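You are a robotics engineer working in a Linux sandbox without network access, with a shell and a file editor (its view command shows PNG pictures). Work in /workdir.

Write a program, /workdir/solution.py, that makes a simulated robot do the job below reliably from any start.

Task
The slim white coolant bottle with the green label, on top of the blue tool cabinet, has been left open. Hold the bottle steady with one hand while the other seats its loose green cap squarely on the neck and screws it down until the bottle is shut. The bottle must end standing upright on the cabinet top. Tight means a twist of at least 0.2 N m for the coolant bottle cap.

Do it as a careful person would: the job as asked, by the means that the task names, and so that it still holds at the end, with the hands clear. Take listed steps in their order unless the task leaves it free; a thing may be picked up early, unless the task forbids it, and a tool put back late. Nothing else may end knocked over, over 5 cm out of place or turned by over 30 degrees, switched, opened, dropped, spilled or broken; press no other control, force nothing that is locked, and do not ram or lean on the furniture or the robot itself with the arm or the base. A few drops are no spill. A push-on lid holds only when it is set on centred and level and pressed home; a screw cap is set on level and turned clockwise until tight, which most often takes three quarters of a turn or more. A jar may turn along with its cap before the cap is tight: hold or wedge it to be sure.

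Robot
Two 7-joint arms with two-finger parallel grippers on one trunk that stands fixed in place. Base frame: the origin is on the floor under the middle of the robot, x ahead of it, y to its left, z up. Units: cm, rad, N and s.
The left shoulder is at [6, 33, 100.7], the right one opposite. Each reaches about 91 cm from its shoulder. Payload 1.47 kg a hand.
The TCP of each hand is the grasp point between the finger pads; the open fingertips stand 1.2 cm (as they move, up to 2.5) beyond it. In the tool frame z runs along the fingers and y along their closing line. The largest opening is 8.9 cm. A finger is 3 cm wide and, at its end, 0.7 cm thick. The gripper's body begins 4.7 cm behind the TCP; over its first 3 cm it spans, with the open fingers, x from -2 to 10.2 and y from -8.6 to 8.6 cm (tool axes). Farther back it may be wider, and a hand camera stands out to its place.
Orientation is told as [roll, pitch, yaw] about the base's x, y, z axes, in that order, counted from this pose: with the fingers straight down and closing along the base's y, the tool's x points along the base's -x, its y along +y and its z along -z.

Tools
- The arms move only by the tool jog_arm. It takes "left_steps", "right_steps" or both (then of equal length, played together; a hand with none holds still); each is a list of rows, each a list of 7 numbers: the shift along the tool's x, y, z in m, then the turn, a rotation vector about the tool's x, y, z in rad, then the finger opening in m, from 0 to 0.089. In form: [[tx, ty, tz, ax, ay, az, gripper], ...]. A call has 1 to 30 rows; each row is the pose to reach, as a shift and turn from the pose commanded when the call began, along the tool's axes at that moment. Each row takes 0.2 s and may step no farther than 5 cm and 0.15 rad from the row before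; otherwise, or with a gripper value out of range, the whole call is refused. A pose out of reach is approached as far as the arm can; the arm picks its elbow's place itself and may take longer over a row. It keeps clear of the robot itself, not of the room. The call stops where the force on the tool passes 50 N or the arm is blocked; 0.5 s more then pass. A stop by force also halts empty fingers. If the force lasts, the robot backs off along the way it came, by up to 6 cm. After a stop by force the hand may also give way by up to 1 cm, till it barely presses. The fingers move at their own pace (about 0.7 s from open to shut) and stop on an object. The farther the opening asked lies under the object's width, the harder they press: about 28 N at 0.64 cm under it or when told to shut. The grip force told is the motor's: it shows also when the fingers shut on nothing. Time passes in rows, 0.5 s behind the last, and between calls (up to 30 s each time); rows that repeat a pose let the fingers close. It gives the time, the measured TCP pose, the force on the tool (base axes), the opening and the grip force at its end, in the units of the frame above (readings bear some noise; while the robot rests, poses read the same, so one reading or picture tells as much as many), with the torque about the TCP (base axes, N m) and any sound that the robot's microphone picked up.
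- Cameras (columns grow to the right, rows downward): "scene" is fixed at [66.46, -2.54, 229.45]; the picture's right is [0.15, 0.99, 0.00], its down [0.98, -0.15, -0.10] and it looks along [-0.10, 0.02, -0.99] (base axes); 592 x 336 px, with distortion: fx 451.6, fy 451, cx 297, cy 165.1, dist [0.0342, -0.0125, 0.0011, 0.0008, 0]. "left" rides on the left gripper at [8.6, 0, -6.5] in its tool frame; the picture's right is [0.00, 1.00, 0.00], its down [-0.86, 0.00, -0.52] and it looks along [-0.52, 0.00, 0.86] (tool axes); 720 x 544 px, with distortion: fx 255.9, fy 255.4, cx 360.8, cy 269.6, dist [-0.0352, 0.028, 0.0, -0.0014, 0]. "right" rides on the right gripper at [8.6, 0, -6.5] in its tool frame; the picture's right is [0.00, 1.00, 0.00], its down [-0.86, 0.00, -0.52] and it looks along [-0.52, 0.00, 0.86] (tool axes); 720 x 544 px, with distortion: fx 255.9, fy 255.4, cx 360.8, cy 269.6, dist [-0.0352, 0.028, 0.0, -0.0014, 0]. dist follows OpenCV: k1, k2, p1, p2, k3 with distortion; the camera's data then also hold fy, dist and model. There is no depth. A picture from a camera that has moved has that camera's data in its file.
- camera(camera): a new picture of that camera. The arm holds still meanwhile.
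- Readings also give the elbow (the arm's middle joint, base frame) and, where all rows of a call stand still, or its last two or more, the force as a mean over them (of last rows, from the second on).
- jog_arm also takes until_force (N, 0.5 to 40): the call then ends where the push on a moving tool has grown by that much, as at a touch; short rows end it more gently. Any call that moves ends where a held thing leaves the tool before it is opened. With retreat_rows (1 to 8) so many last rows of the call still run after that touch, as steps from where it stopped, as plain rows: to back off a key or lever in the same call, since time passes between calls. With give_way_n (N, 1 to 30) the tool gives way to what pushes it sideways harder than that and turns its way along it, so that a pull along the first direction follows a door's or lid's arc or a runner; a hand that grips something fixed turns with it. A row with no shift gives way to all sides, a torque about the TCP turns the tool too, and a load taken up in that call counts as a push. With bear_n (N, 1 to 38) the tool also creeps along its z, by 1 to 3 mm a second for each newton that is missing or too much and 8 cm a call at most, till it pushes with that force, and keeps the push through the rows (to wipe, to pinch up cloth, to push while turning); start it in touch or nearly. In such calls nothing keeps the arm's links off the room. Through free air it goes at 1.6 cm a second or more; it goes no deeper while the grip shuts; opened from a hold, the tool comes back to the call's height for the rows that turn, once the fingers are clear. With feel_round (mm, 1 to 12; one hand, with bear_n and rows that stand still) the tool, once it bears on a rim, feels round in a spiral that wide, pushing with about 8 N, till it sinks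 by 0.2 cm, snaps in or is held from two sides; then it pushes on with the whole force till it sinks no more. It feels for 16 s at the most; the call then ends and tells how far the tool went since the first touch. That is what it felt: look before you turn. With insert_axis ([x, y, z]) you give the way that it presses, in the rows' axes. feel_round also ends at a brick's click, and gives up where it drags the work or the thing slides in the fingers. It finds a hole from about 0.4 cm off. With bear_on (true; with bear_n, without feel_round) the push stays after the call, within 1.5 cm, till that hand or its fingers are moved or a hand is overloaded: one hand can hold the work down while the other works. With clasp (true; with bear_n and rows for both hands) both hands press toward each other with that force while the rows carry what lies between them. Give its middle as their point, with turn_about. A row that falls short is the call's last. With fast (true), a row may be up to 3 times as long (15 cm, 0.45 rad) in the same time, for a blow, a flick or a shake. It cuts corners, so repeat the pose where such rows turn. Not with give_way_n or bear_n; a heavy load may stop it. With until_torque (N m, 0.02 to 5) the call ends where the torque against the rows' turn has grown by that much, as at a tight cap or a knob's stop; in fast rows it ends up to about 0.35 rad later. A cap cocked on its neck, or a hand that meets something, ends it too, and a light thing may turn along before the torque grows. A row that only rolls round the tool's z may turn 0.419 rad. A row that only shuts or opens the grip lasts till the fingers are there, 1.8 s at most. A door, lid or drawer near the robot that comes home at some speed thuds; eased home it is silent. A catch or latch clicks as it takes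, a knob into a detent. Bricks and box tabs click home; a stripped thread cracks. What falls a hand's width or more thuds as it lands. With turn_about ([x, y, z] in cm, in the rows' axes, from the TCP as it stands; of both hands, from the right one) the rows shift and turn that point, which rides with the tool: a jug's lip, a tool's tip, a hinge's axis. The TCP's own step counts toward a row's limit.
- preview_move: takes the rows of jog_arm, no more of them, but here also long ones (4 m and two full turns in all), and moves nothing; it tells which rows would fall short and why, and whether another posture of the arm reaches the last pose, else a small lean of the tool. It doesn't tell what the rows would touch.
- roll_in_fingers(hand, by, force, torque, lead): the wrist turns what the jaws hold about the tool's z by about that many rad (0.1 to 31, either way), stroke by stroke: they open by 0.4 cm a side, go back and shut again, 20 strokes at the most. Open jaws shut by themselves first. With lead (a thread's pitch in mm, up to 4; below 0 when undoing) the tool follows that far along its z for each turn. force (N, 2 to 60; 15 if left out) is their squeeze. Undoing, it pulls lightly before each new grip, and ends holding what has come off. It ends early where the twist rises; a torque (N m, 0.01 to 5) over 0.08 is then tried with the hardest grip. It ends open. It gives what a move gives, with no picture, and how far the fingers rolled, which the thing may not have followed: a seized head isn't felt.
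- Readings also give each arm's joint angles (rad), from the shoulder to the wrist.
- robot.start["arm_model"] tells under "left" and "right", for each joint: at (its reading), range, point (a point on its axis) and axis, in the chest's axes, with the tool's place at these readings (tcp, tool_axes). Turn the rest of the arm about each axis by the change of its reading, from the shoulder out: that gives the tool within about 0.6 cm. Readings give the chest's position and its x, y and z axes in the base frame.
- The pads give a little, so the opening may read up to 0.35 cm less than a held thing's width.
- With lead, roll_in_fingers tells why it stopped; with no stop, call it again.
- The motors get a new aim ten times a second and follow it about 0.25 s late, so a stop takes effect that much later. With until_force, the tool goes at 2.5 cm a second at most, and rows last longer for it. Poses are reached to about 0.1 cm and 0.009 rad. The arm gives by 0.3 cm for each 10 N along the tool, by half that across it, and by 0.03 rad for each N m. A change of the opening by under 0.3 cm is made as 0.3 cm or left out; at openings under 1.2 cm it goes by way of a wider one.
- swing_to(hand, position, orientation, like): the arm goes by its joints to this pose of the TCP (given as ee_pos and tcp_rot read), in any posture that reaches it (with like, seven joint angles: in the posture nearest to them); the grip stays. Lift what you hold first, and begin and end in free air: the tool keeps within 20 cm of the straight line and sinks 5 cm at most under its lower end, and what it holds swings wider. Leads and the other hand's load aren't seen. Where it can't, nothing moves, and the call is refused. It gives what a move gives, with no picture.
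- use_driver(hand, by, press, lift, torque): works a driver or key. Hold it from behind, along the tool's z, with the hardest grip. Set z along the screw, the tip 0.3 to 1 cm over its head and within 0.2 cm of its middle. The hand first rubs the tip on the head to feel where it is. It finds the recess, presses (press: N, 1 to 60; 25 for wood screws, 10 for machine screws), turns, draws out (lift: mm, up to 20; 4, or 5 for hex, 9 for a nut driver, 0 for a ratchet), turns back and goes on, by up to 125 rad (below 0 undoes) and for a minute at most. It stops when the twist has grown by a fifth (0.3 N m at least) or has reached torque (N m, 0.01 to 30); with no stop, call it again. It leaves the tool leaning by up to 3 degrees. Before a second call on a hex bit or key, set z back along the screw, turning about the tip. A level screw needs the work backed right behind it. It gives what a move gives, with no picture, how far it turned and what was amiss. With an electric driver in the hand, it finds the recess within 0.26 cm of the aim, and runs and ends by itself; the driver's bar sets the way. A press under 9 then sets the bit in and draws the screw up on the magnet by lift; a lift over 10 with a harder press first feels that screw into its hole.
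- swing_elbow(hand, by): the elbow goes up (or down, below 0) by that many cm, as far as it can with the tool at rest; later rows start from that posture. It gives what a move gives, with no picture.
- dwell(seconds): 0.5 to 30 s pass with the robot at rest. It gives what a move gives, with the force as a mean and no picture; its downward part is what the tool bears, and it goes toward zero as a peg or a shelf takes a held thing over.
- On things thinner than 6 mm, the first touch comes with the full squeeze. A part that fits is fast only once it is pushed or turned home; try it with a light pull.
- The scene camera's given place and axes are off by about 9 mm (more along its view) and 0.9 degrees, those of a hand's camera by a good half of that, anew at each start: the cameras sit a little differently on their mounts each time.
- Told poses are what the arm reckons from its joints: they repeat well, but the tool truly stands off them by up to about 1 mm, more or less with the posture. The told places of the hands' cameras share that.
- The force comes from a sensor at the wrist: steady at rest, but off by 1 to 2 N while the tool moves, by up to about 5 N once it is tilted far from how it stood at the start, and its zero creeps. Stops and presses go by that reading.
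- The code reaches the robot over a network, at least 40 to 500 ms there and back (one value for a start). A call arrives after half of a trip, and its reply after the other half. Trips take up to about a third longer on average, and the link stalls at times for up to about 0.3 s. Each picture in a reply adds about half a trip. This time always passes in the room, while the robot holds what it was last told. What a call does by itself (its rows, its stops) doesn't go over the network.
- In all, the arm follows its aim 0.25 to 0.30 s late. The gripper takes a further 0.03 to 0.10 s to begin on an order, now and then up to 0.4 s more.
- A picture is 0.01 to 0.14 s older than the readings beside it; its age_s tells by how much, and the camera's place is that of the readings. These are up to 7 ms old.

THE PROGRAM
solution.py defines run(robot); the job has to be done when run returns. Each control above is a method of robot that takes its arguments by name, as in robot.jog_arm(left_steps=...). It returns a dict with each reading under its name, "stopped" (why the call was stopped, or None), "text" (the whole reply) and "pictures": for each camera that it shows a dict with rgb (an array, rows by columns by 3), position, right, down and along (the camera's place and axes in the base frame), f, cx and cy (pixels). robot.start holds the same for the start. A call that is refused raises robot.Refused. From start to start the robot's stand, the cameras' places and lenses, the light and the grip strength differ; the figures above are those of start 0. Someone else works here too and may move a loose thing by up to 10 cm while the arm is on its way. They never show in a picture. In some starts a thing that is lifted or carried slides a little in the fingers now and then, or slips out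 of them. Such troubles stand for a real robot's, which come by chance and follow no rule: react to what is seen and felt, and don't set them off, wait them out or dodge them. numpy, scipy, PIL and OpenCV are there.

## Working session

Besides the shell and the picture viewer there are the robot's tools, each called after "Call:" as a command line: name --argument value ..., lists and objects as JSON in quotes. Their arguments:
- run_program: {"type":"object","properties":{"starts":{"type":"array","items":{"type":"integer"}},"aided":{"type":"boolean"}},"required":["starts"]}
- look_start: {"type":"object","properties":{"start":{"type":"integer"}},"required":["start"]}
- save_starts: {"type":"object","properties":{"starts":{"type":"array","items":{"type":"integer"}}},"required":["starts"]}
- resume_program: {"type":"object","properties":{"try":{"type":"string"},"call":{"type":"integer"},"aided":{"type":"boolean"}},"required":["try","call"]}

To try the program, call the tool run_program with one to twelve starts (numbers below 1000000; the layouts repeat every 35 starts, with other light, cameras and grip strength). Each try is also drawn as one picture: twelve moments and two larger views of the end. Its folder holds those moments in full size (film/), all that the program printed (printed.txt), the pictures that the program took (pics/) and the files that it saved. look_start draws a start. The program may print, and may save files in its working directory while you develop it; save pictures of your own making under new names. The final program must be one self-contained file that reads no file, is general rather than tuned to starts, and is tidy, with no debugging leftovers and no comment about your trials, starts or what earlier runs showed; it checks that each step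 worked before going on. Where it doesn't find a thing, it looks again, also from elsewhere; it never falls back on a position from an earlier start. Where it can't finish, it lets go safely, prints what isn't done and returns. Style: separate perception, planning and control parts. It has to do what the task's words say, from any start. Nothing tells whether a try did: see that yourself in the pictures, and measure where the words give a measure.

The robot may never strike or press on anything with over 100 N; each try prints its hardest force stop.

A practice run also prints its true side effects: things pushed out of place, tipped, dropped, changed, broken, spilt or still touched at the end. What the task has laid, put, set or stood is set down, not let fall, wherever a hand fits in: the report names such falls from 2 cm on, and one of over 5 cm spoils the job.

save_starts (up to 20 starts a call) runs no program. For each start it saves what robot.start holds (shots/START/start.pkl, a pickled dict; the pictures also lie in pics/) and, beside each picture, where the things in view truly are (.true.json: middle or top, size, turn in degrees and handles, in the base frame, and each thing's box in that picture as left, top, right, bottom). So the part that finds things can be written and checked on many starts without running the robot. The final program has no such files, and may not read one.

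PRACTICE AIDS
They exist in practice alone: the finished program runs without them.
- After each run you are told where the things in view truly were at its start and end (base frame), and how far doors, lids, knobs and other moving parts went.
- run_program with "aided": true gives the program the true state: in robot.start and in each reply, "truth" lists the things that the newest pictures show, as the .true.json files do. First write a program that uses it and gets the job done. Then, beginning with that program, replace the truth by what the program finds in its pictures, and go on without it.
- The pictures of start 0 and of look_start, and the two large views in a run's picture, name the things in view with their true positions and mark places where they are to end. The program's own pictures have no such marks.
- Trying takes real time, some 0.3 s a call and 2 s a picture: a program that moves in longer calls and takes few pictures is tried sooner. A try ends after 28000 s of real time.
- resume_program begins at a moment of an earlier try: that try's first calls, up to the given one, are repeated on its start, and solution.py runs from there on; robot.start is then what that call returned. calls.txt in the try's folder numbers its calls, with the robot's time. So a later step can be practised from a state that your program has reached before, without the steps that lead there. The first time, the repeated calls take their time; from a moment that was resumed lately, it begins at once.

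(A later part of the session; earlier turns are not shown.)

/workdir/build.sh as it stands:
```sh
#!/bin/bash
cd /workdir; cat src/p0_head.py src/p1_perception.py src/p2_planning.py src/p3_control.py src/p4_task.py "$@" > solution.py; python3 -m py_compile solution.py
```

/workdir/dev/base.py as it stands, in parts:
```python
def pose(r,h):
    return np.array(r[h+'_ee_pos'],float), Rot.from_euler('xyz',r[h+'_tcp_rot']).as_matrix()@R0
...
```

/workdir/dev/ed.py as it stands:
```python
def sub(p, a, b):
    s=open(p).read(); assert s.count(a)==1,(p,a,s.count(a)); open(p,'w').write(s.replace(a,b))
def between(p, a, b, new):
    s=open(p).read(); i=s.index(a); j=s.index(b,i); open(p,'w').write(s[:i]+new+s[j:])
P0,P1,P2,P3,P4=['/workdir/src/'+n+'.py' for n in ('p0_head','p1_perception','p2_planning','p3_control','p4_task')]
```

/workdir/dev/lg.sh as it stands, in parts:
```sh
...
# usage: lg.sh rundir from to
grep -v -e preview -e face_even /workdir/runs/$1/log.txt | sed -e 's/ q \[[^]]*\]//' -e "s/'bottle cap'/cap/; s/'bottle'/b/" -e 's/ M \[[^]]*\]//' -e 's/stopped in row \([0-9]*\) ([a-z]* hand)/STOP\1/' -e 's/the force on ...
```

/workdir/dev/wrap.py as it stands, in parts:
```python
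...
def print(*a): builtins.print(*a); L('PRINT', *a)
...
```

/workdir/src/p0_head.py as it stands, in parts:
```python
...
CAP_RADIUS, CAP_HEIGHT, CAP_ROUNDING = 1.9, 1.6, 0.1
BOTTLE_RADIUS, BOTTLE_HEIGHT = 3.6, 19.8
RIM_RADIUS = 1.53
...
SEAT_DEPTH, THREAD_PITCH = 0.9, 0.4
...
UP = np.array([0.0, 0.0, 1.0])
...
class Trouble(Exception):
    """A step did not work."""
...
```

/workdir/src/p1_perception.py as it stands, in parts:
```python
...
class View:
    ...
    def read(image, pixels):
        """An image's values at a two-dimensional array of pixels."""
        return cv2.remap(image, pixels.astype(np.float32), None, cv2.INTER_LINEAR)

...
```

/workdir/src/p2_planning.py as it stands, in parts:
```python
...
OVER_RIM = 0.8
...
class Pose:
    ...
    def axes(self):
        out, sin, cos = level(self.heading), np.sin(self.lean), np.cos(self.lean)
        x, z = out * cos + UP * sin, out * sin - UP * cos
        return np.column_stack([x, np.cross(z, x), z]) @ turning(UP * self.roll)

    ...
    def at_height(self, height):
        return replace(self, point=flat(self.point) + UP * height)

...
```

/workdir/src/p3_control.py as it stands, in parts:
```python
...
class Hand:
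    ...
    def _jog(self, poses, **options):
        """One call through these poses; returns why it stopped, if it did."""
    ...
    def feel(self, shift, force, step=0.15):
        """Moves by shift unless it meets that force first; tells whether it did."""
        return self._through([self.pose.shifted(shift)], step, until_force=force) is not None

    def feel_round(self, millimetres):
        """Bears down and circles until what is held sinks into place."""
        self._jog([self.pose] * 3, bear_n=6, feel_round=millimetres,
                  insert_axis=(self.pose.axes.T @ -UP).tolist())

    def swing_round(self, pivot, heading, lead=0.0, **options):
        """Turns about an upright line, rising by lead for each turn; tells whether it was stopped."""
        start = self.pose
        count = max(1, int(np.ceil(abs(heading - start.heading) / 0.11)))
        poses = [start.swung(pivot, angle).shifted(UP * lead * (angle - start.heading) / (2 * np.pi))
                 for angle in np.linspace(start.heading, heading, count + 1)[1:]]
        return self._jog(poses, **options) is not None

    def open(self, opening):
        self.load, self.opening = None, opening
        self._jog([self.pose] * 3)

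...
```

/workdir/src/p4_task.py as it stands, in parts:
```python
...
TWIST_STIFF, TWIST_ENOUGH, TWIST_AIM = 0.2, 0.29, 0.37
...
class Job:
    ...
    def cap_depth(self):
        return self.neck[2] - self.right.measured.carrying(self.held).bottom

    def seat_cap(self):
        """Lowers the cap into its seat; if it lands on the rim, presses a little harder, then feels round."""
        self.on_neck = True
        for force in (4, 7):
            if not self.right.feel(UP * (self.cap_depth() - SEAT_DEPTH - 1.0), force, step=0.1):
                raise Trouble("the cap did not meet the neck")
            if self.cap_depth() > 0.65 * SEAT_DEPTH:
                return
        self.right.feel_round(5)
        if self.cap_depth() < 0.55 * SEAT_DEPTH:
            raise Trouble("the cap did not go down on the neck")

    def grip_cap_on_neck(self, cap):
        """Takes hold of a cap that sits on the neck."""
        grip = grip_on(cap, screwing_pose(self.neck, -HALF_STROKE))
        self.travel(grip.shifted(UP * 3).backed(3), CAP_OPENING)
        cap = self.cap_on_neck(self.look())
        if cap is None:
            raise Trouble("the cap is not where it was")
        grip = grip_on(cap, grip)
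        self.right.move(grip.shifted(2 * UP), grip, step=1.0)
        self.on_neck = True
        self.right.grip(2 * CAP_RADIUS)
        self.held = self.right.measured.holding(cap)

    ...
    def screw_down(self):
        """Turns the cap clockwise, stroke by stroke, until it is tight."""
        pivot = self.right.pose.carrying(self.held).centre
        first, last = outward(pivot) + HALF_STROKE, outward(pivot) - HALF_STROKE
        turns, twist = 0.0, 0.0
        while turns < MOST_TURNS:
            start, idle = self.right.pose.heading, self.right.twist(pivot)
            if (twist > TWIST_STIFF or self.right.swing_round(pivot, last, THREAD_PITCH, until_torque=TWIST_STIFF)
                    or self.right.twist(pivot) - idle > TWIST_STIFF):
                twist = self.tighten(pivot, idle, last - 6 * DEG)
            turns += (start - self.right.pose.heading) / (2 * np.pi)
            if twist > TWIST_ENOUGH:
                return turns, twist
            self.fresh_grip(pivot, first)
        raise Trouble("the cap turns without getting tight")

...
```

Call:
run_program --starts '[64,65,66,67,68,69,70,71,72,73,74,75]' --aided true

```text
start 64: the program ran to its end; ended at 140 s after 71 calls; force stops 0; side effects: none; picture: runs/025_start64/film.png
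truly, at the start (base frame, cm): coolant bottle middle [74.4, 7.6, 105.9], turned 135.0 degrees
truly, at the end (base frame, cm): coolant bottle middle [74.4, 7.5, 105.9], turned 131.0 degrees; coolant bottle cap middle [74.4, 7.5, 115.4], turned -129.0 degrees; measuring jug middle [83.4, 11.3, 103.2], turned -125.0 degrees; top tool cabinet drawer middle [81.5, 10.4, 86.3], slid to 0.0 (shut 0.0, open 37.5); folded cleaning cloth middle [80.3, -13.8, 97.0], turned 135.0 degrees; second tool cabinet drawer middle [81.5, 10.4, 75.5], slid to 0.0 (shut 0.0, open 37.5); mixing paddle middle [92.3, -18.7, 96.6], turned -135.0 degrees; lid middle [106.1, 11.3, 122.0], turned -155.0 degrees
truly, parts that move: top tool cabinet drawer slides from 0 (shut) to 375 (open) mm: 0 at the start, 0 to 0 on the way, 0 at the end; second tool cabinet drawer slides from 0 (shut) to 375 (open) mm: 0 at the start, 0 to 0 on the way, 0 at the end; third tool cabinet drawer slides from 0 (shut) to 375 (open) mm: 0 at the start, 0 to 0 on the way, 0 at the end
The bottle is shut: 0.74 turns, twist 0.36 N m.

start 65: the program ran to its end; ended at 117 s after 76 calls; force stops 0; side effects: none; picture: runs/025_start65/film.png
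truly, at the start (base frame, cm): coolant bottle middle [78.0, 11.2, 105.9], turned 135.0 degrees
truly, at the end (base frame, cm): coolant bottle middle [76.6, 10.2, 105.9], turned 131.0 degrees; coolant bottle cap middle [76.6, 10.2, 115.4], turned -132.0 degrees; measuring jug middle [87.0, 14.8, 103.2], turned -125.0 degrees; top tool cabinet drawer middle [85.0, 14.0, 86.3], slid to 0.0 (shut 0.0, open 37.5); folded cleaning cloth middle [83.8, -10.3, 97.0], turned 135.0 degrees; second tool cabinet drawer middle [85.0, 14.0, 75.5], slid to 0.0 (shut 0.0, open 37.5); mixing paddle middle [95.8, -15.2, 96.6], turned -135.0 degrees; lid middle [109.6, 14.8, 122.0], turned -155.0 degrees
truly, parts that move: top tool cabinet drawer slides from 0 (shut) to 375 (open) mm: 0 at the start, 0 to 0 on the way, 0 at the end; second tool cabinet drawer slides from 0 (shut) to 375 (open) mm: 0 at the start, 0 to 0 on the way, 0 at the end; third tool cabinet drawer slides from 0 (shut) to 375 (open) mm: 0 at the start, 0 to 0 on the way, 0 at the end
The bottle is shut: 0.75 turns, twist 0.32 N m.

start 66: the program ran to its end; ended at 107 s after 70 calls; force stops 0; side effects: none; picture: runs/025_start66/film.png
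truly, at the start (base frame, cm): coolant bottle middle [74.4, 7.6, 105.9], turned 135.0 degrees
truly, at the end (base frame, cm): coolant bottle middle [74.5, 7.7, 105.9], turned 134.0 degrees; coolant bottle cap middle [74.5, 7.7, 115.4], turned -135.0 degrees; measuring jug middle [83.4, 11.3, 103.2], turned -125.0 degrees; top tool cabinet drawer middle [81.5, 10.4, 86.3], slid to 0.0 (shut 0.0, open 37.5); folded cleaning cloth middle [80.3, -13.8, 97.0], turned 135.0 degrees; second tool cabinet drawer middle [81.5, 10.4, 75.5], slid to 0.0 (shut 0.0, open 37.5); lid middle [106.1, 11.3, 122.0], turned -155.0 degrees; mixing paddle middle [92.3, -18.7, 96.6], turned -135.0 degrees
truly, parts that move: top tool cabinet drawer slides from 0 (shut) to 375 (open) mm: 0 at the start, 0 to 0 on the way, 0 at the end; second tool cabinet drawer slides from 0 (shut) to 375 (open) mm: 0 at the start, 0 to 0 on the way, 0 at the end; third tool cabinet drawer slides from 0 (shut) to 375 (open) mm: 0 at the start, 0 to 0 on the way, 0 at the end
The bottle is shut: 0.76 turns, twist 0.34 N m.

start 67: the program ran to its end; ended at 229 s after 142 calls; force stops 0; side effects: none; picture: runs/025_start67/film.png
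truly, at the start (base frame, cm): coolant bottle middle [74.4, 7.6, 105.9], turned 135.0 degrees
truly, at the end (base frame, cm): coolant bottle middle [74.3, 7.3, 105.9], turned 131.0 degrees; coolant bottle cap middle [74.3, 7.3, 115.4], turned 19.0 degrees; measuring jug middle [83.4, 11.3, 103.2], turned -125.0 degrees; top tool cabinet drawer middle [81.5, 10.4, 86.3], slid to 0.0 (shut 0.0, open 37.5); folded cleaning cloth middle [80.3, -13.8, 97.0], turned 135.0 degrees; second tool cabinet drawer middle [81.5, 10.4, 75.5], slid to 0.0 (shut 0.0, open 37.5); mixing paddle middle [92.3, -18.7, 96.6], turned -135.0 degrees; lid middle [106.1, 11.3, 122.0], turned -155.0 degrees
truly, parts that move: top tool cabinet drawer slides from 0 (shut) to 375 (open) mm: 0 at the start, 0 to 0 on the way, 0 at the end; second tool cabinet drawer slides from 0 (shut) to 375 (open) mm: 0 at the start, 0 to 0 on the way, 0 at the end; third tool cabinet drawer slides from 0 (shut) to 375 (open) mm: 0 at the start, 0 to 0 on the way, 0 at the end
Setback: what the right hand held slipped out.
The bottle is shut: 0.75 turns, twist 0.34 N m.

start 68: the program ran to its end; ended at 103 s after 69 calls; force stops 0; side effects: none; picture: runs/025_start68/film.png
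truly, at the start (base frame, cm): coolant bottle middle [74.4, 7.6, 105.9], turned 135.0 degrees; coolant bottle cap middle [63.6, -2.8, 96.8], turned 135.0 degrees
truly, at the end (base frame, cm): coolant bottle middle [74.4, 7.4, 105.9], turned 130.0 degrees; coolant bottle cap middle [74.4, 7.4, 115.4], turned -131.0 degrees; measuring jug middle [83.4, 11.3, 103.2], turned -125.0 degrees; top tool cabinet drawer middle [81.5, 10.4, 86.3], slid to 0.0 (shut 0.0, open 37.5); folded cleaning cloth middle [80.3, -13.8, 97.0], turned 135.0 degrees; second tool cabinet drawer middle [81.5, 10.4, 75.5], slid to 0.0 (shut 0.0, open 37.5); mixing paddle middle [92.3, -18.7, 96.6], turned -135.0 degrees; lid middle [106.1, 11.3, 122.0], turned -155.0 degrees
truly, parts that move: top tool cabinet drawer slides from 0 (shut) to 375 (open) mm: 0 at the start, 0 to 0 on the way, 0 at the end; second tool cabinet drawer slides from 0 (shut) to 375 (open) mm: 0 at the start, 0 to 0 on the way, 0 at the end; third tool cabinet drawer slides from 0 (shut) to 375 (open) mm: 0 at the start, 0 to 0 on the way, 0 at the end
The bottle is shut: 0.75 turns, twist 0.30 N m.

start 69: the program ran to its end; ended at 149 s after 82 calls; force stops 0; side effects: none; picture: runs/025_start69/film.png
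truly, at the start (base frame, cm): coolant bottle middle [74.4, 7.6, 105.9], turned 135.0 degrees
truly, at the end (base frame, cm): coolant bottle middle [74.4, 7.5, 105.9], turned 132.0 degrees; coolant bottle cap middle [74.4, 7.5, 115.4], turned -138.0 degrees; measuring jug middle [83.4, 11.3, 103.2], turned -125.0 degrees; top tool cabinet drawer middle [81.5, 10.4, 86.3], slid to 0.0 (shut 0.0, open 37.5); folded cleaning cloth middle [80.3, -13.8, 97.0], turned 135.0 degrees; second tool cabinet drawer middle [81.5, 10.4, 75.5], slid to 0.0 (shut 0.0, open 37.5); mixing paddle middle [92.3, -18.7, 96.6], turned -135.0 degrees; lid middle [106.1, 11.3, 122.0], turned -155.0 degrees
truly, parts that move: top tool cabinet drawer slides from 0 (shut) to 375 (open) mm: 0 at the start, 0 to 0 on the way, 0 at the end; second tool cabinet drawer slides from 0 (shut) to 375 (open) mm: 0 at the start, 0 to 0 on the way, 0 at the end; third tool cabinet drawer slides from 0 (shut) to 375 (open) mm: 0 at the start, 0 to 0 on the way, 0 at the end
Setback: what the right hand held slipped out.
The bottle is shut: 0.75 turns, twist 0.38 N m.

start 70: the program ran to its end; ended at 130 s after 71 calls; force stops 0; side effects: none; picture: runs/025_start70/film.png
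truly, at the start (base frame, cm): coolant bottle middle [70.9, 4.1, 105.9], turned 135.0 degrees; coolant bottle cap middle [60.1, -6.4, 96.8], turned 135.0 degrees
truly, at the end (base frame, cm): coolant bottle middle [70.9, 4.1, 105.9], turned 133.0 degrees; coolant bottle cap middle [70.9, 4.1, 115.4], turned -127.0 degrees; measuring jug middle [79.9, 7.8, 103.2], turned -125.0 degrees; top tool cabinet drawer middle [78.0, 6.9, 86.3], slid to 0.0 (shut 0.0, open 37.5); folded cleaning cloth middle [76.7, -17.3, 97.0], turned 135.0 degrees; second tool cabinet drawer middle [78.0, 6.9, 75.5], slid to 0.0 (shut 0.0, open 37.5); lid middle [102.5, 7.8, 122.0], turned -155.0 degrees; mixing paddle middle [88.7, -22.3, 96.6], turned -135.0 degrees
truly, parts that move: top tool cabinet drawer slides from 0 (shut) to 375 (open) mm: 0 at the start, 0 to 0 on the way, 0 at the end; second tool cabinet drawer slides from 0 (shut) to 375 (open) mm: 0 at the start, 0 to 0 on the way, 0 at the end; third tool cabinet drawer slides from 0 (shut) to 375 (open) mm: 0 at the start, 0 to 0 on the way, 0 at the end
The bottle is shut: 0.75 turns, twist 0.29 N m.

start 71: the program ran to its end; ended at 148 s after 81 calls; force stops 0; side effects: none; picture: runs/025_start71/film.png
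truly, at the start (base frame, cm): coolant bottle middle [78.0, 11.2, 105.9], turned 135.0 degrees
truly, at the end (base frame, cm): coolant bottle middle [76.4, 10.0, 105.9], turned 128.0 degrees; coolant bottle cap middle [76.4, 10.0, 115.3], turned -142.0 degrees; measuring jug middle [87.0, 14.8, 103.2], turned -125.0 degrees; top tool cabinet drawer middle [85.0, 14.0, 86.3], slid to 0.0 (shut 0.0, open 37.5); folded cleaning cloth middle [83.8, -10.3, 97.0], turned 135.0 degrees; second tool cabinet drawer middle [85.0, 14.0, 75.5], slid to 0.0 (shut 0.0, open 37.5); mixing paddle middle [95.8, -15.2, 96.6], turned -135.0 degrees; lid middle [109.6, 14.8, 122.0], turned -155.0 degrees
truly, parts that move: top tool cabinet drawer slides from 0 (shut) to 375 (open) mm: 0 at the start, 0 to 0 on the way, 0 at the end; second tool cabinet drawer slides from 0 (shut) to 375 (open) mm: 0 at the start, 0 to 0 on the way, 0 at the end; third tool cabinet drawer slides from 0 (shut) to 375 (open) mm: 0 at the start, 0 to 0 on the way, 0 at the end
The bottle is shut: 0.82 turns, twist 0.59 N m.

start 72: the program ran to its end; ended at 127 s after 68 calls; force stops 0; side effects: none; picture: runs/025_start72/film.png
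truly, at the start (base frame, cm): coolant bottle middle [74.4, 7.6, 105.9], turned 135.0 degrees
truly, at the end (base frame, cm): coolant bottle middle [74.3, 7.5, 105.9], turned 133.0 degrees; coolant bottle cap middle [74.3, 7.5, 115.4], turned -128.0 degrees; measuring jug middle [83.4, 11.3, 103.2], turned -125.0 degrees; top tool cabinet drawer middle [81.5, 10.4, 86.3], slid to 0.0 (shut 0.0, open 37.5); folded cleaning cloth middle [80.3, -13.8, 97.0], turned 135.0 degrees; second tool cabinet drawer middle [81.5, 10.4, 75.5], slid to 0.0 (shut 0.0, open 37.5); lid middle [106.1, 11.3, 122.0], turned -155.0 degrees; mixing paddle middle [92.3, -18.7, 96.6], turned -135.0 degrees
truly, parts that move: top tool cabinet drawer slides from 0 (shut) to 375 (open) mm: 0 at the start, 0 to 0 on the way, 0 at the end; second tool cabinet drawer slides from 0 (shut) to 375 (open) mm: 0 at the start, 0 to 0 on the way, 0 at the end; third tool cabinet drawer slides from 0 (shut) to 375 (open) mm: 0 at the start, 0 to 0 on the way, 0 at the end
The bottle is shut: 0.74 turns, twist 0.29 N m.

start 73: the program ran to its end; ended at 137 s after 73 calls; force stops 0; side effects: none; picture: runs/025_start73/film.png
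truly, at the start (base frame, cm): coolant bottle middle [70.9, 4.1, 105.9], turned 135.0 degrees; coolant bottle cap middle [60.1, -6.4, 96.8], turned 135.0 degrees
truly, at the end (base frame, cm): coolant bottle middle [70.8, 3.9, 105.9], turned 132.0 degrees; coolant bottle cap middle [70.8, 3.9, 115.4], turned -134.0 degrees; measuring jug middle [79.9, 7.8, 103.2], turned -125.0 degrees; top tool cabinet drawer middle [78.0, 6.9, 86.3], slid to 0.0 (shut 0.0, open 37.5); folded cleaning cloth middle [76.7, -17.3, 97.0], turned 135.0 degrees; second tool cabinet drawer middle [78.0, 6.9, 75.5], slid to 0.0 (shut 0.0, open 37.5); mixing paddle middle [88.7, -22.3, 96.6], turned -135.0 degrees; lid middle [102.5, 7.8, 122.0], turned -155.0 degrees
truly, parts that move: top tool cabinet drawer slides from 0 (shut) to 375 (open) mm: 0 at the start, 0 to 0 on the way, 0 at the end; second tool cabinet drawer slides from 0 (shut) to 375 (open) mm: 0 at the start, 0 to 0 on the way, 0 at the end; third tool cabinet drawer slides from 0 (shut) to 375 (open) mm: 0 at the start, 0 to 0 on the way, 0 at the end
The bottle is shut: 0.75 turns, twist 0.37 N m.

start 74: the program ran to its end; ended at 119 s after 79 calls; force stops 0; side effects: none; picture: runs/025_start74/film.png
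truly, at the start (base frame, cm): coolant bottle middle [78.0, 11.2, 105.9], turned 135.0 degrees
truly, at the end (base frame, cm): coolant bottle middle [76.2, 10.0, 105.9], turned 131.0 degrees; coolant bottle cap middle [76.2, 10.0, 115.4], turned -132.0 degrees; measuring jug middle [87.0, 14.8, 103.2], turned -125.0 degrees; top tool cabinet drawer middle [85.0, 14.0, 86.3], slid to 0.0 (shut 0.0, open 37.5); folded cleaning cloth middle [83.8, -10.3, 97.0], turned 135.0 degrees; second tool cabinet drawer middle [85.0, 14.0, 75.5], slid to 0.0 (shut 0.0, open 37.5); mixing paddle middle [95.8, -15.2, 96.6], turned -135.0 degrees; lid middle [109.6, 14.8, 122.0], turned -155.0 degrees
truly, parts that move: top tool cabinet drawer slides from 0 (shut) to 375 (open) mm: 0 at the start, 0 to 0 on the way, 0 at the end; second tool cabinet drawer slides from 0 (shut) to 375 (open) mm: 0 at the start, 0 to 0 on the way, 0 at the end; third tool cabinet drawer slides from 0 (shut) to 375 (open) mm: 0 at the start, 0 to 0 on the way, 0 at the end
The bottle is shut: 0.75 turns, twist 0.37 N m.

start 75: the program ran to its end; ended at 139 s after 85 calls; force stops 0; side effects: none; picture: runs/025_start75/film.png
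truly, at the start (base frame, cm): coolant bottle middle [74.4, 7.6, 105.9], turned 135.0 degrees
truly, at the end (base frame, cm): coolant bottle middle [74.4, 7.5, 105.9], turned 129.0 degrees; coolant bottle cap middle [74.4, 7.5, 115.4], turned -150.0 degrees; measuring jug middle [83.4, 11.3, 103.2], turned -125.0 degrees; top tool cabinet drawer middle [81.5, 10.4, 86.3], slid to 0.0 (shut 0.0, open 37.5); folded cleaning cloth middle [80.3, -13.8, 97.0], turned 135.0 degrees; second tool cabinet drawer middle [81.5, 10.4, 75.5], slid to 0.0 (shut 0.0, open 37.5); mixing paddle middle [92.3, -18.7, 96.6], turned -135.0 degrees; lid middle [106.1, 11.3, 122.0], turned -155.0 degrees
truly, parts that move: top tool cabinet drawer slides from 0 (shut) to 375 (open) mm: 0 at the start, 0 to 0 on the way, 0 at the end; second tool cabinet drawer slides from 0 (shut) to 375 (open) mm: 0 at the start, 0 to 0 on the way, 0 at the end; third tool cabinet drawer slides from 0 (shut) to 375 (open) mm: 0 at the start, 0 to 0 on the way, 0 at the end
The bottle is shut: 0.79 turns, twist 0.34 N m.
```

```bash
cd /workdir && python3 dev/sum.py 025 | cut -c1-160; for s in 70 72 71; do grep -B3 -A9 "^>tighten" runs/025_start$s/log.txt | sed -e 's/ q \[[^]]*\]//' | cut -c1-150 | head -30; echo; done
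```

```text
025_start64 ['138'] m0.04 t-0.48 d-0.79 d-0.05 FEEL d0.89 <0.74 turns, twist 0.36 N m.> 0.   0.02 1.  ]) 0
025_start65 ['117'] m0.06 MOVE t0.44 d-0.82 d0.87 <0.75 turns, twist 0.32 N m.> -0. -0.  1.]) 0.0s
025_start66 ['107'] m0.07 t-0.17 d-0.73 d1.05 <0.76 turns, twist 0.34 N m.>  0.02 -0.02  1.  ]
025_start67 ['229'] m0.03 t0.51 <SLIP.> R:down  R:down R:edge  t-0.03 d-0.80 d0.98 <0.75 turns, twist 0.34 N m.>  0.02 -0.02  1.  ]
025_start68 ['103'] m0.04 t1.13 d-0.77 d1.02 <0.75 turns, twist 0.30 N m.> -0.03  0.03  1.  ]
025_start69 ['148'] m0.03 t-0.78 <SLIP.> t0.06 d-0.81 d0.08 d1.02 <0.75 turns, twist 0.38 N m.>  0.03 -0.    1.  ]
025_start70 ['129'] m0.02 t0.67 d-0.87 d0.95 <0.75 turns, twist 0.29 N m.> -0.    0.01  1.  ]
025_start71 ['147'] m0.07 MOVE t0.10 d-0.81 d0.01 d0.04 FEEL d0.91 <0.82 turns, twist 0.59 N m.>  0.01 -0.01  1.  ]
025_start72 ['126'] m0.02 t-0.33 d-0.89 d1.01 <0.74 turns, twist 0.29 N m.> -0.01  0.    1.  ]
025_start73 ['136'] m0.04 t-0.23 d-0.74 d0.17 d0.19 FEEL d1.15 <0.75 turns, twist 0.37 N m.> -0.    0.02  1.  ]
025_start74 ['119'] m0.03 MOVE t0.24 d-0.76 d0.14 d0.13 FEEL d1.09 <0.75 turns, twist 0.37 N m.> -0.01 -0.01  1.  ]
025_start75 ['139'] m0.06 t0.10 d-0.82 d0.09 d0.10 FEEL d1.10 <0.79 turns, twist 0.34 N m.>  0.   -0.01  1.  ]
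   #53 [103] r n=7  [70.52, 3.69, 117.35] F [0.5, 0.5, 0.3] M [-0.07, 0.08, 0.04] gap 5.25   
   #54 [105] r n=3  [70.52, 3.67, 117.38] F [1.0, -0.3, 0.8] M [-0.07, 0.06, 0.0] gap 3.72   
   #55 [107] r n=7 {'until_torque': 0.2} [70.28, 3.92, 117.36] F [0.8, -0.2, 1.4] M [-0.21, -0.1, -0.3] gap 3.72 stopped in row 7 (right hand): the to
>tighten  [ 70.96   4.11 115.64] 0.01 0.03
   #56 [108] r n=1  [70.31, 3.92, 117.36] F [-0.1, 0.1, 0.5] M [0.02, 0.11, 0.23] gap 3.72   
   #57 [110] r n=1  [70.3, 3.96, 117.36] F [0.0, 0.0, 0.7] M [0.06, 0.08, 0.28] gap 3.72   
   #58 [111] r n=1  [70.3, 3.99, 117.37] F [0.3, 0.3, 0.5] M [-0.03, 0.08, 0.24] gap 3.72   
   #59 [112] r n=1  [70.29, 4.03, 117.37] F [0.2, -0.4, 0.6] M [-0.07, 0.07, 0.28] gap 3.72   
   #60 [113] r n=1  [70.29, 4.04, 117.37] F [0.4, 0.0, 0.6] M [-0.03, 0.06, 0.3] gap 3.72   
   #61 [114] r n=1  [70.26, 4.05, 117.37] F [0.2, -0.2, 0.5] M [-0.03, 0.05, 0.3] gap 3.72   
   #62 [115] r n=1  [70.27, 4.08, 117.37] F [0.0, -0.3, 0.2] M [-0.03, 0.02, 0.3] gap 3.72   
   #63 [116] r n=1  [70.28, 4.12, 117.36] F [-0.3, -0.5, 0.4] M [-0.02, 0.04, 0.32] gap 3.72   
   #64 [118] r n=3  [70.28, 4.14, 117.36] F [0.1, -0.2, 0.1] M [0.01, 0.02, 0.03] gap 5.19   

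   #56 [107] r n=7  [73.91, 6.91, 117.41] F [-0.2, -1.4, -0.7] M [0.17, -0.08, 0.1] gap 5.24   
   #57 [109] r n=3  [73.95, 6.89, 117.38] F [0.1, -1.1, -0.9] M [0.17, -0.09, 0.05] gap 3.72   
   #58 [111] r n=7 {'until_torque': 0.2} [73.52, 7.38, 117.32] F [0.5, -0.7, -0.4] M [0.04, -0.13, -0.15] gap 3.72 stopped in row 7 (right hand): the 
>tighten  [ 74.36   7.7  115.68] 0.06 0.05
   #59 [112] r n=1  [73.52, 7.33, 117.32] F [0.1, -0.8, -1.1] M [0.11, -0.17, 0.27] gap 3.72   
   #60 [113] r n=1  [73.5, 7.38, 117.32] F [-0.3, -1.6, -1.3] M [0.11, -0.22, 0.42] gap 3.72   
   #61 [115] r n=3  [73.5, 7.39, 117.31] F [-0.2, -1.0, -1.2] M [0.1, -0.19, 0.13] gap 5.24   
  = tighten 0.29 0.0s
  = screw_down (0.74 0.29) 0.1s
   #62 [117] r n=3  [73.5, 7.4, 117.31] F [-0.2, -1.1, -1.1] M [0.11, -0.17, 0.14] gap 5.85   
   #63 [118] r n=3  [71.56, 7.16, 120.33] F [-0.3, -0.9, -1.1] M [0.09, -0.17, 0.11] gap 5.85   
   #64 [120] r n=4  [64.19, 1.47, 122.18] F [-0.1, -1.1, -0.7] M [0.12, -0.11, 0.1] gap 8.87   
>check_result 

   #68 [130] r n=7  [73.92, 8.88, 116.66] F [1.1, -0.5, -0.5] M [0.0, 0.04, 0.05] gap 5.14   
   #69 [132] r n=3  [74.21, 8.49, 116.8] F [3.9, -2.3, 1.4] M [-0.02, -0.07, -0.06] gap 3.71   
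   #70 [134] r n=7 {'until_torque': 0.2} [73.48, 9.49, 116.82] F [0.9, 0.1, 0.4] M [-0.06, -0.02, -0.3] gap 3.71 stopped in row 6 (right hand): the to
>tighten  [ 75.7   10.13 115.68] 0.04 0.07
   #71 [135] r n=1  [73.47, 9.5, 116.82] F [0.4, -0.6, 0.3] M [-0.02, -0.04, 0.08] gap 3.71   
   #72 [136] r n=1  [73.52, 9.57, 116.81] F [-0.3, -0.6, -0.5] M [-0.09, -0.07, 0.3] gap 3.71   
   #73 [136] r n=1  [73.41, 9.65, 116.81] F [0.3, -0.5, -0.6] M [-0.04, -0.04, 0.57] gap 3.71   
   #74 [138] r n=3  [73.4, 9.68, 116.81] F [0.3, 0.3, -0.4] M [-0.01, -0.06, 0.0] gap 5.21   
  = tighten 0.59 0.0s
  = screw_down (0.82 0.59) 0.2s
   #75 [139] r n=3  [73.4, 9.68, 116.8] F [0.3, 0.3, -0.4] M [0.0, -0.07, 0.0] gap 5.81   
   #76 [141] r n=3  [71.59, 8.99, 119.8] F [0.3, 0.7, -0.6] M [-0.03, -0.1, -0.04] gap 5.81   
   #77 [142] r n=3  [66.17, 3.52, 122.02] F [0.3, 0.1, -0.3] M [-0.01, -0.02, 0.01] gap 8.89   
```

```bash
cd /workdir && ls runs/025_start70; sed -n 54,57p runs/025_start70/calls.txt | cut -c1-400; python3 - <<'E'
import glob,re
for d in sorted(glob.glob('/workdir/runs/02[0-5]_start*')):
    L=open(d+'/log.txt').read().split('\n')
    for i,l in enumerate(L):
        if l.startswith('>tighten'):
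            idle=l.split()[-2]; ms=[]
            for x in L[i-1:]:
                if '= tighten' in x: r=x.split()[2]; break
                m=re.search(r' M \[[^,]*,[^,]*, ([-\d.]+)\]',x)
                if m: ms.append(m[1])
            print(d[-11:],'idle',idle,' '.join(ms),'=>',r)
E
```

```text
calls.txt
film
film.png
log.txt
pics
printed.txt
solution.py
54 105.2 s jog_arm
55 107.4 s jog_arm
56 108.5 s jog_arm
57 109.6 s jog_arm
020_start12 idle 0.05 -0.17 0.25 0.32 0.3 0.33 0.39 0.35 0.36 0.01 => 0.36
020_start13 idle 0.06 0.31 0.31 0.38 0.38 0.35 -0.01 => 0.37
020_start14 idle -0.06 -0.25 0.19 0.22 0.29 0.3 0.3 0.34 0.0 => 0.35
020_start15 idle 0.01 -0.31 0.11 0.29 0.3 0.37 0.34 0.0 => 0.34
020_start16 idle -0.13 0.09 0.08 0.09 0.11 0.08 0.09 => 0.01
020_start16 idle -0.11 0.08 0.09 0.09 0.06 0.11 0.07 => 0.06
020_start16 idle -0.10 0.1 0.11 0.09 0.12 0.12 0.13 => 0.01
020_start16 idle -0.12 -0.23 0.19 0.25 -0.01 => 0.27
020_start16 idle -0.12 -0.11 0.18 0.23 0.3 -0.06 => 0.36
020_start17 idle -0.05 -0.2 0.32 0.06 => 0.26
020_start17 idle 0.03 0.04 0.32 0.25 0.35 0.35 0.33 0.33 0.44 0.06 => 0.38
020_start20 idle 0.11 -0.41 0.14 0.22 0.16 0.25 0.24 0.33 -0.06 => 0.41
020_start21 idle -0.04 -0.26 0.19 0.23 0.28 0.29 0.34 0.0 => 0.34
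020_start22 idle 0.03 -0.2 0.18 0.31 0.35 0.33 -0.01 => 0.35
020_start23 idle 0.18 -0.01 0.23 0.27 0.32 0.3 -0.06 => 0.37
021_start18 idle 0.07 -0.24 0.24 0.42 0.06 => 0.38
021_start19 idle 0.05 -0.22 0.21 0.3 0.33 0.31 0.38 0.32 0.01 => 0.31
021_start25 idle 0.08 -0.26 0.19 0.22 0.27 0.3 0.33 0.36 -0.03 => 0.40
021_start26 idle 0.07 -0.26 0.19 0.24 0.25 0.29 0.31 0.28 -0.09 => 0.38
021_start27 idle -0.03 -0.33 0.2 0.29 0.31 0.3 0.32 0.32 0.0 => 0.31
021_start28 idle -0.03 -0.09 0.22 0.19 0.23 0.23 -0.11 => 0.35
021_start29 idle 0.03 -0.06 0.33 0.36 0.39 0.13 => 0.26
021_start29 idle 0.05 0.05 0.33 0.36 0.36 0.44 0.08 => 0.36
022_start32 idle 0.14 -0.18 0.26 0.34 0.35 0.44 0.44 0.44 0.07 => 0.38
022_start32 idle 0.11 -0.09 0.38 0.43 0.39 0.42 0.48 0.11 => 0.38
022_start33 idle -0.00 -0.2 0.24 0.26 0.28 0.31 0.31 0.35 0.39 0.03 => 0.35
022_start34 idle -0.05 -0.42 0.03 0.21 0.24 0.23 0.26 0.3 0.41 -0.12 => 0.52
022_start35 idle -0.04 -0.32 0.08 0.29 0.3 0.35 -0.05 => 0.39
022_start36 idle 0.17 -0.12 0.36 0.38 0.39 0.44 0.44 0.46 0.48 0.14 => 0.34
022_start37 idle 0.09 -0.15 0.29 0.32 0.31 0.32 0.37 0.37 0.01 => 0.35
022_start38 idle -0.05 -0.06 -0.03 0.05 -0.03 -0.03 -0.03 -0.01 -0.07 -0.05 0.04 -0.05 -0.02 0.01 0.01 => -0.00
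022_start38 idle -0.02 -0.2 0.13 0.16 0.23 0.26 0.26 0.26 -0.01 => 0.25
022_start38 idle 0.02 -0.02 0.28 0.26 0.33 0.25 0.31 0.52 -0.05 => 0.62
023_start43 idle 0.04 0.11 0.31 0.27 0.24 0.27 0.31 0.39 0.35 0.43 0.07 => 0.35
023_start45 idle 0.00 -0.31 0.19 0.3 0.3 0.32 0.31 -0.05 => 0.37
023_start53 idle 0.07 0.09 0.31 0.43 0.44 0.1 => 0.35
024_start40 idle 0.04 -0.33 0.23 0.3 0.34 0.33 0.41 0.01 => 0.40
024_start41 idle -0.11 0.05 0.03 0.0 0.06 0.04 0.08 => -0.01
024_start41 idle -0.06 -0.25 0.25 0.38 0.03 => 0.36
024_start42 idle -0.01 -0.25 0.24 0.34 0.37 0.02 => 0.36
024_start44 idle -0.03 -0.32 0.15 0.26 0.3 0.3 0.29 -0.04 => 0.33
024_start46 idle 0.08 -0.22 0.24 0.34 0.32 0.39 0.42 0.41 0.4 0.08 => 0.33
024_start49 idle 0.07 0.11 0.37 0.44 0.07 => 0.38
024_start51 idle 0.11 -0.22 0.3 0.32 0.32 0.36 0.36 0.41 0.41 0.39 0.04 => 0.35
025_start64 idle -0.09 -0.26 0.23 0.24 0.31 -0.04 => 0.36
025_start65 idle -0.05 -0.19 0.25 0.29 0.33 0.02 => 0.32
025_start66 idle 0.05 -0.24 0.21 0.27 0.3 0.34 0.39 0.39 0.34 0.01 => 0.34
025_start67 idle -0.02 -0.3 0.18 0.2 0.21 0.24 0.25 0.29 0.32 0.33 0.31 -0.04 => 0.34
025_start68 idle -0.07 -0.28 0.17 0.2 0.19 0.28 0.27 0.32 0.02 => 0.30
025_start69 idle 0.31 0.19 0.49 0.48 0.45 0.45 0.08 => 0.38
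025_start70 idle 0.01 -0.3 0.23 0.28 0.24 0.28 0.3 0.3 0.3 0.32 0.03 => 0.29
025_start71 idle 0.04 -0.3 0.08 0.3 0.57 0.0 => 0.59
025_start72 idle 0.06 -0.15 0.27 0.42 0.13 => 0.29
025_start73 idle 0.02 -0.27 0.18 0.22 0.28 0.28 0.32 0.34 0.34 -0.02 => 0.37
025_start74 idle -0.00 -0.27 0.17 0.26 0.27 0.28 0.37 0.01 => 0.37
025_start75 idle -0.12 0.08 0.1 0.14 0.08 0.14 0.05 => 0.11
025_start75 idle -0.11 0.09 0.1 0.11 0.12 0.07 0.13 => -0.05
025_start75 idle -0.12 -0.09 0.26 0.08 => 0.18
025_start75 idle -0.11 -0.35 0.15 0.16 0.2 0.21 0.23 0.3 -0.04 => 0.34
```

```bash
cd /workdir && cat > dev/al.py <<'E'
import glob,re,ast,sys,numpy as np
np.set_printoptions(precision=2,suppress=True,linewidth=200)
num=lambda s:np.array([float(x) for x in re.findall(r'-?\d+\.?\d*',s)])
E=[]
for d in sorted(sum([glob.glob(f'/workdir/runs/{a}_start*') for a in sys.argv[1:]],[])):
    L=open(d+'/log.txt').read().split('\n')
    for i,l in enumerate(L):
        if l.startswith('>seat_cap'):
            j=max(k for k in range(i) if ' pic right' in L[k])
            T={m[0]:np.array(ast.literal_eval(m[1])) for m in re.findall(r"\('([a-z ]+)', (\[[^]]*\])",L[j])}
            pos=lambda x:np.array(ast.literal_eval(re.search(r'(\[[-\d., ]+\]) F',x)[1]))
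            try:
                p0=pos([x for x in L[:j] if ' r n=' in x][-1]);p1=pos([x for x in L[:i] if ' r n=' in x][-1])
                e=(T['bottle cap']+p1-p0-T['bottle'])[:2]
            except Exception as ex: continue
            seg=L[i:i+12]
            touch=pos([x for x in seg if ' r n=' in x][0])
            ds=[x.split()[2] for x in seg if '= cap_depth' in x]
            h=np.arctan2(T['bottle'][1]+33,T['bottle'][0]-6)+np.radians(22)
            R=np.array([[np.cos(h),np.sin(h)],[-np.sin(h),np.cos(h)]])
            drift=R@(touch-p1)[:2]
            fe=[x for x in seg if 'feel_round' in x]
            print(d[-11:],'err',R@e,'drift',drift,'tot',R@e+drift,'capz-tcp %.2f'%(T['bottle cap'][2]-p0[2]),ds[:4], ('FEEL',R@(pos(fe[0])-touch)[:2]) if fe else '')
            E.append(np.r_[R@e,drift])
print(np.median(E,0),np.std(E,0))
E
python3 dev/al.py 020 024 025
```

```text
020_start12 err [0.07 0.13] drift [-0.05 -0.02] tot [0.01 0.11] capz-tcp -2.04 ['0.83', '0.83'] 
020_start13 err [ 0.06 -0.03] drift [-0.01  0.01] tot [ 0.05 -0.02] capz-tcp -1.93 ['0.94', '0.94'] 
020_start14 err [-0.04  0.11] drift [-0.12 -0.09] tot [-0.16  0.01] capz-tcp -1.91 ['0.11', '1.07'] ('FEEL', array([-0.32,  0.08]))
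020_start15 err [-0.01 -0.07] drift [0.02 0.09] tot [0.01 0.02] capz-tcp -2.00 ['0.89', '0.89'] 
020_start16 err [0.04 0.02] drift [-0.04  0.01] tot [-0.    0.02] capz-tcp -1.97 ['0.94', '0.94'] 
020_start17 err [-0.09  0.05] drift [ 0.   -0.02] tot [-0.08  0.03] capz-tcp -1.97 ['0.96', '0.96'] 
020_start19 err [0.74 0.1 ] drift [-0.05  0.  ] tot [0.69 0.1 ] capz-tcp -2.03 ['-0.72', '0.11'] ('FEEL', array([-0.67, -0.24]))
020_start19 err [0.65 0.1 ] drift [-0.06 -0.12] tot [ 0.58 -0.02] capz-tcp -1.96 ['-0.41', '0.81'] ('FEEL', array([-0.68, -0.01]))
020_start20 err [ 0.05 -0.03] drift [-0.01 -0.05] tot [ 0.03 -0.08] capz-tcp -1.96 ['0.96', '0.96'] 
020_start21 err [-0.06  0.03] drift [0.04 0.02] tot [-0.02  0.05] capz-tcp -2.03 ['1.01', '1.01'] 
020_start22 err [-0.11  0.11] drift [-0.02 -0.02] tot [-0.13  0.09] capz-tcp -1.70 ['-0.01', '0.95'] ('FEEL', array([ 0.12, -0.08]))
020_start23 err [-0.09 -0.06] drift [0.05 0.06] tot [-0.04  0.01] capz-tcp -2.04 ['0.98', '0.98'] 
024_start40 err [0.01 0.08] drift [-0.03  0.05] tot [-0.02  0.13] capz-tcp -2.05 ['0.85', '0.85'] 
024_start41 err [-0.26 -0.  ] drift [-0.01 -0.02] tot [-0.27 -0.02] capz-tcp -1.96 ['-0.01', '0.88'] ('FEEL', array([-0.42,  0.58]))
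024_start42 err [-0.08  0.06] drift [-0.01  0.02] tot [-0.1   0.08] capz-tcp -2.06 ['1.03', '1.03'] 
024_start44 err [-0.07 -0.04] drift [0.01 0.05] tot [-0.06  0.01] capz-tcp -1.88 ['-0.08', '0.84'] ('FEEL', array([-0.46, -0.14]))
024_start46 err [-0.02  0.09] drift [-0.02 -0.  ] tot [-0.04  0.08] capz-tcp -1.89 ['0.86', '0.86'] 
024_start49 err [0.02 0.04] drift [-0.02  0.05] tot [0.   0.09] capz-tcp -1.90 ['1.15', '1.15'] 
024_start51 err [ 0.01 -0.03] drift [-0.04 -0.01] tot [-0.03 -0.04] capz-tcp -1.95 ['1.07', '1.07'] 
025_start64 err [-0.08 -0.08] drift [-0.03  0.01] tot [-0.11 -0.07] capz-tcp -1.94 ['-0.79', '-0.05', '-0.05', '-0.05'] ('FEEL', array([0.12, 0.  ]))
025_start65 err [0.05 0.1 ] drift [0.01 0.03] tot [0.06 0.13] capz-tcp -2.10 ['-0.82', '0.87'] 
025_start66 err [-0.04  0.11] drift [-0.02  0.03] tot [-0.07  0.14] capz-tcp -2.01 ['-0.73', '1.05'] 
025_start67 err [-0.01  0.01] drift [0.01 0.07] tot [0.   0.08] capz-tcp -1.89 ['-0.80', '0.98'] 
025_start68 err [-0.11  0.  ] drift [ 0.02 -0.04] tot [-0.1  -0.04] capz-tcp -1.93 ['-0.77', '1.02'] 
025_start69 err [-0.09 -0.08] drift [-0.01  0.03] tot [-0.1  -0.05] capz-tcp -1.98 ['-0.81', '0.08', '0.08', '1.02'] 
025_start70 err [-0.02  0.05] drift [-0.07 -0.03] tot [-0.08  0.02] capz-tcp -1.89 ['-0.87', '0.95'] 
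025_start71 err [-0.02  0.1 ] drift [-0.1   0.01] tot [-0.12  0.11] capz-tcp -1.93 ['-0.81', '0.01', '0.01', '0.04'] ('FEEL', array([-0.19,  0.62]))
025_start72 err [-0.03  0.05] drift [ 0.02 -0.02] tot [-0.01  0.03] capz-tcp -2.11 ['-0.89', '1.01'] 
025_start73 err [-0.2   0.08] drift [-0.03 -0.01] tot [-0.23  0.07] capz-tcp -1.90 ['-0.74', '0.17', '0.17', '0.19'] ('FEEL', array([0.11, 0.1 ]))
025_start74 err [-0.04  0.05] drift [-0.06 -0.02] tot [-0.1   0.03] capz-tcp -1.99 ['-0.76', '0.14', '0.14', '0.13'] ('FEEL', array([0.1 , 0.07]))
025_start75 err [-0.1   0.05] drift [-0.08  0.02] tot [-0.18  0.07] capz-tcp -1.99 ['-0.82', '0.09', '0.09', '0.10'] ('FEEL', array([0.22, 0.11]))
[-0.03  0.05 -0.02  0.01] [0.19 0.06 0.04 0.04]
```

```bash
cd /workdir && python3 - <<'E'
exec(open('dev/ed.py').read())
between(P4,'''    def seat_cap(self):''','''    def grip_cap_on_neck''','''    def seat_cap(self):
        """Lowers the cap into its seat, feeling for it if the cap lands on the rim."""
        self.on_neck = True
        if not self.right.feel(-UP * (OVER_RIM + SEAT_DEPTH + 1.0), 4, step=0.1):
            raise Trouble("the cap did not meet the neck")
        if self.cap_depth() < 0.65 * SEAT_DEPTH:
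            self.right.feel_round(4)
        if self.cap_depth() < 0.55 * SEAT_DEPTH:
            raise Trouble("the cap did not go down on the neck")

''')
between(P3,'''    def feel_round(self''','''    def swing_round''','''    def feel_round(self, millimetres):
        """Bears down and circles until what is held sinks into place; with no stop, goes back to the middle."""
        middle = self.pose
        if not self._jog([middle] * 3, bear_n=6, feel_round=millimetres, insert_axis=(middle.axes.T @ -UP).tolist()):
            self._jog([middle.at_height(self.pose.point[2])])

''')
sub(P0,"BOTTLE_RADIUS, BOTTLE_HEIGHT = 3.6, 19.8","BOTTLE_RADIUS, BOTTLE_HEIGHT = 3.6, 19.74")
sub(P4,'''        """Turns the cap clockwise, stroke by stroke, until it is tight."""
''','''        """Turns the cap clockwise, stroke by stroke, until it is tight or the fingers slip round a stiff cap."""
''')
sub(P4,"        turns, twist = 0.0, 0.0\n","        turns, twist, stiff_strokes = 0.0, 0.0, 0\n")
sub(P4,'''            if twist > TWIST_ENOUGH:
''','''            stiff_strokes = stiff_strokes + 1 if twist > TWIST_STIFF else 0
            if twist > TWIST_ENOUGH or stiff_strokes == 3:
''')
E
./build.sh dev/wrap.py && echo ok
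```

```text
ok
```

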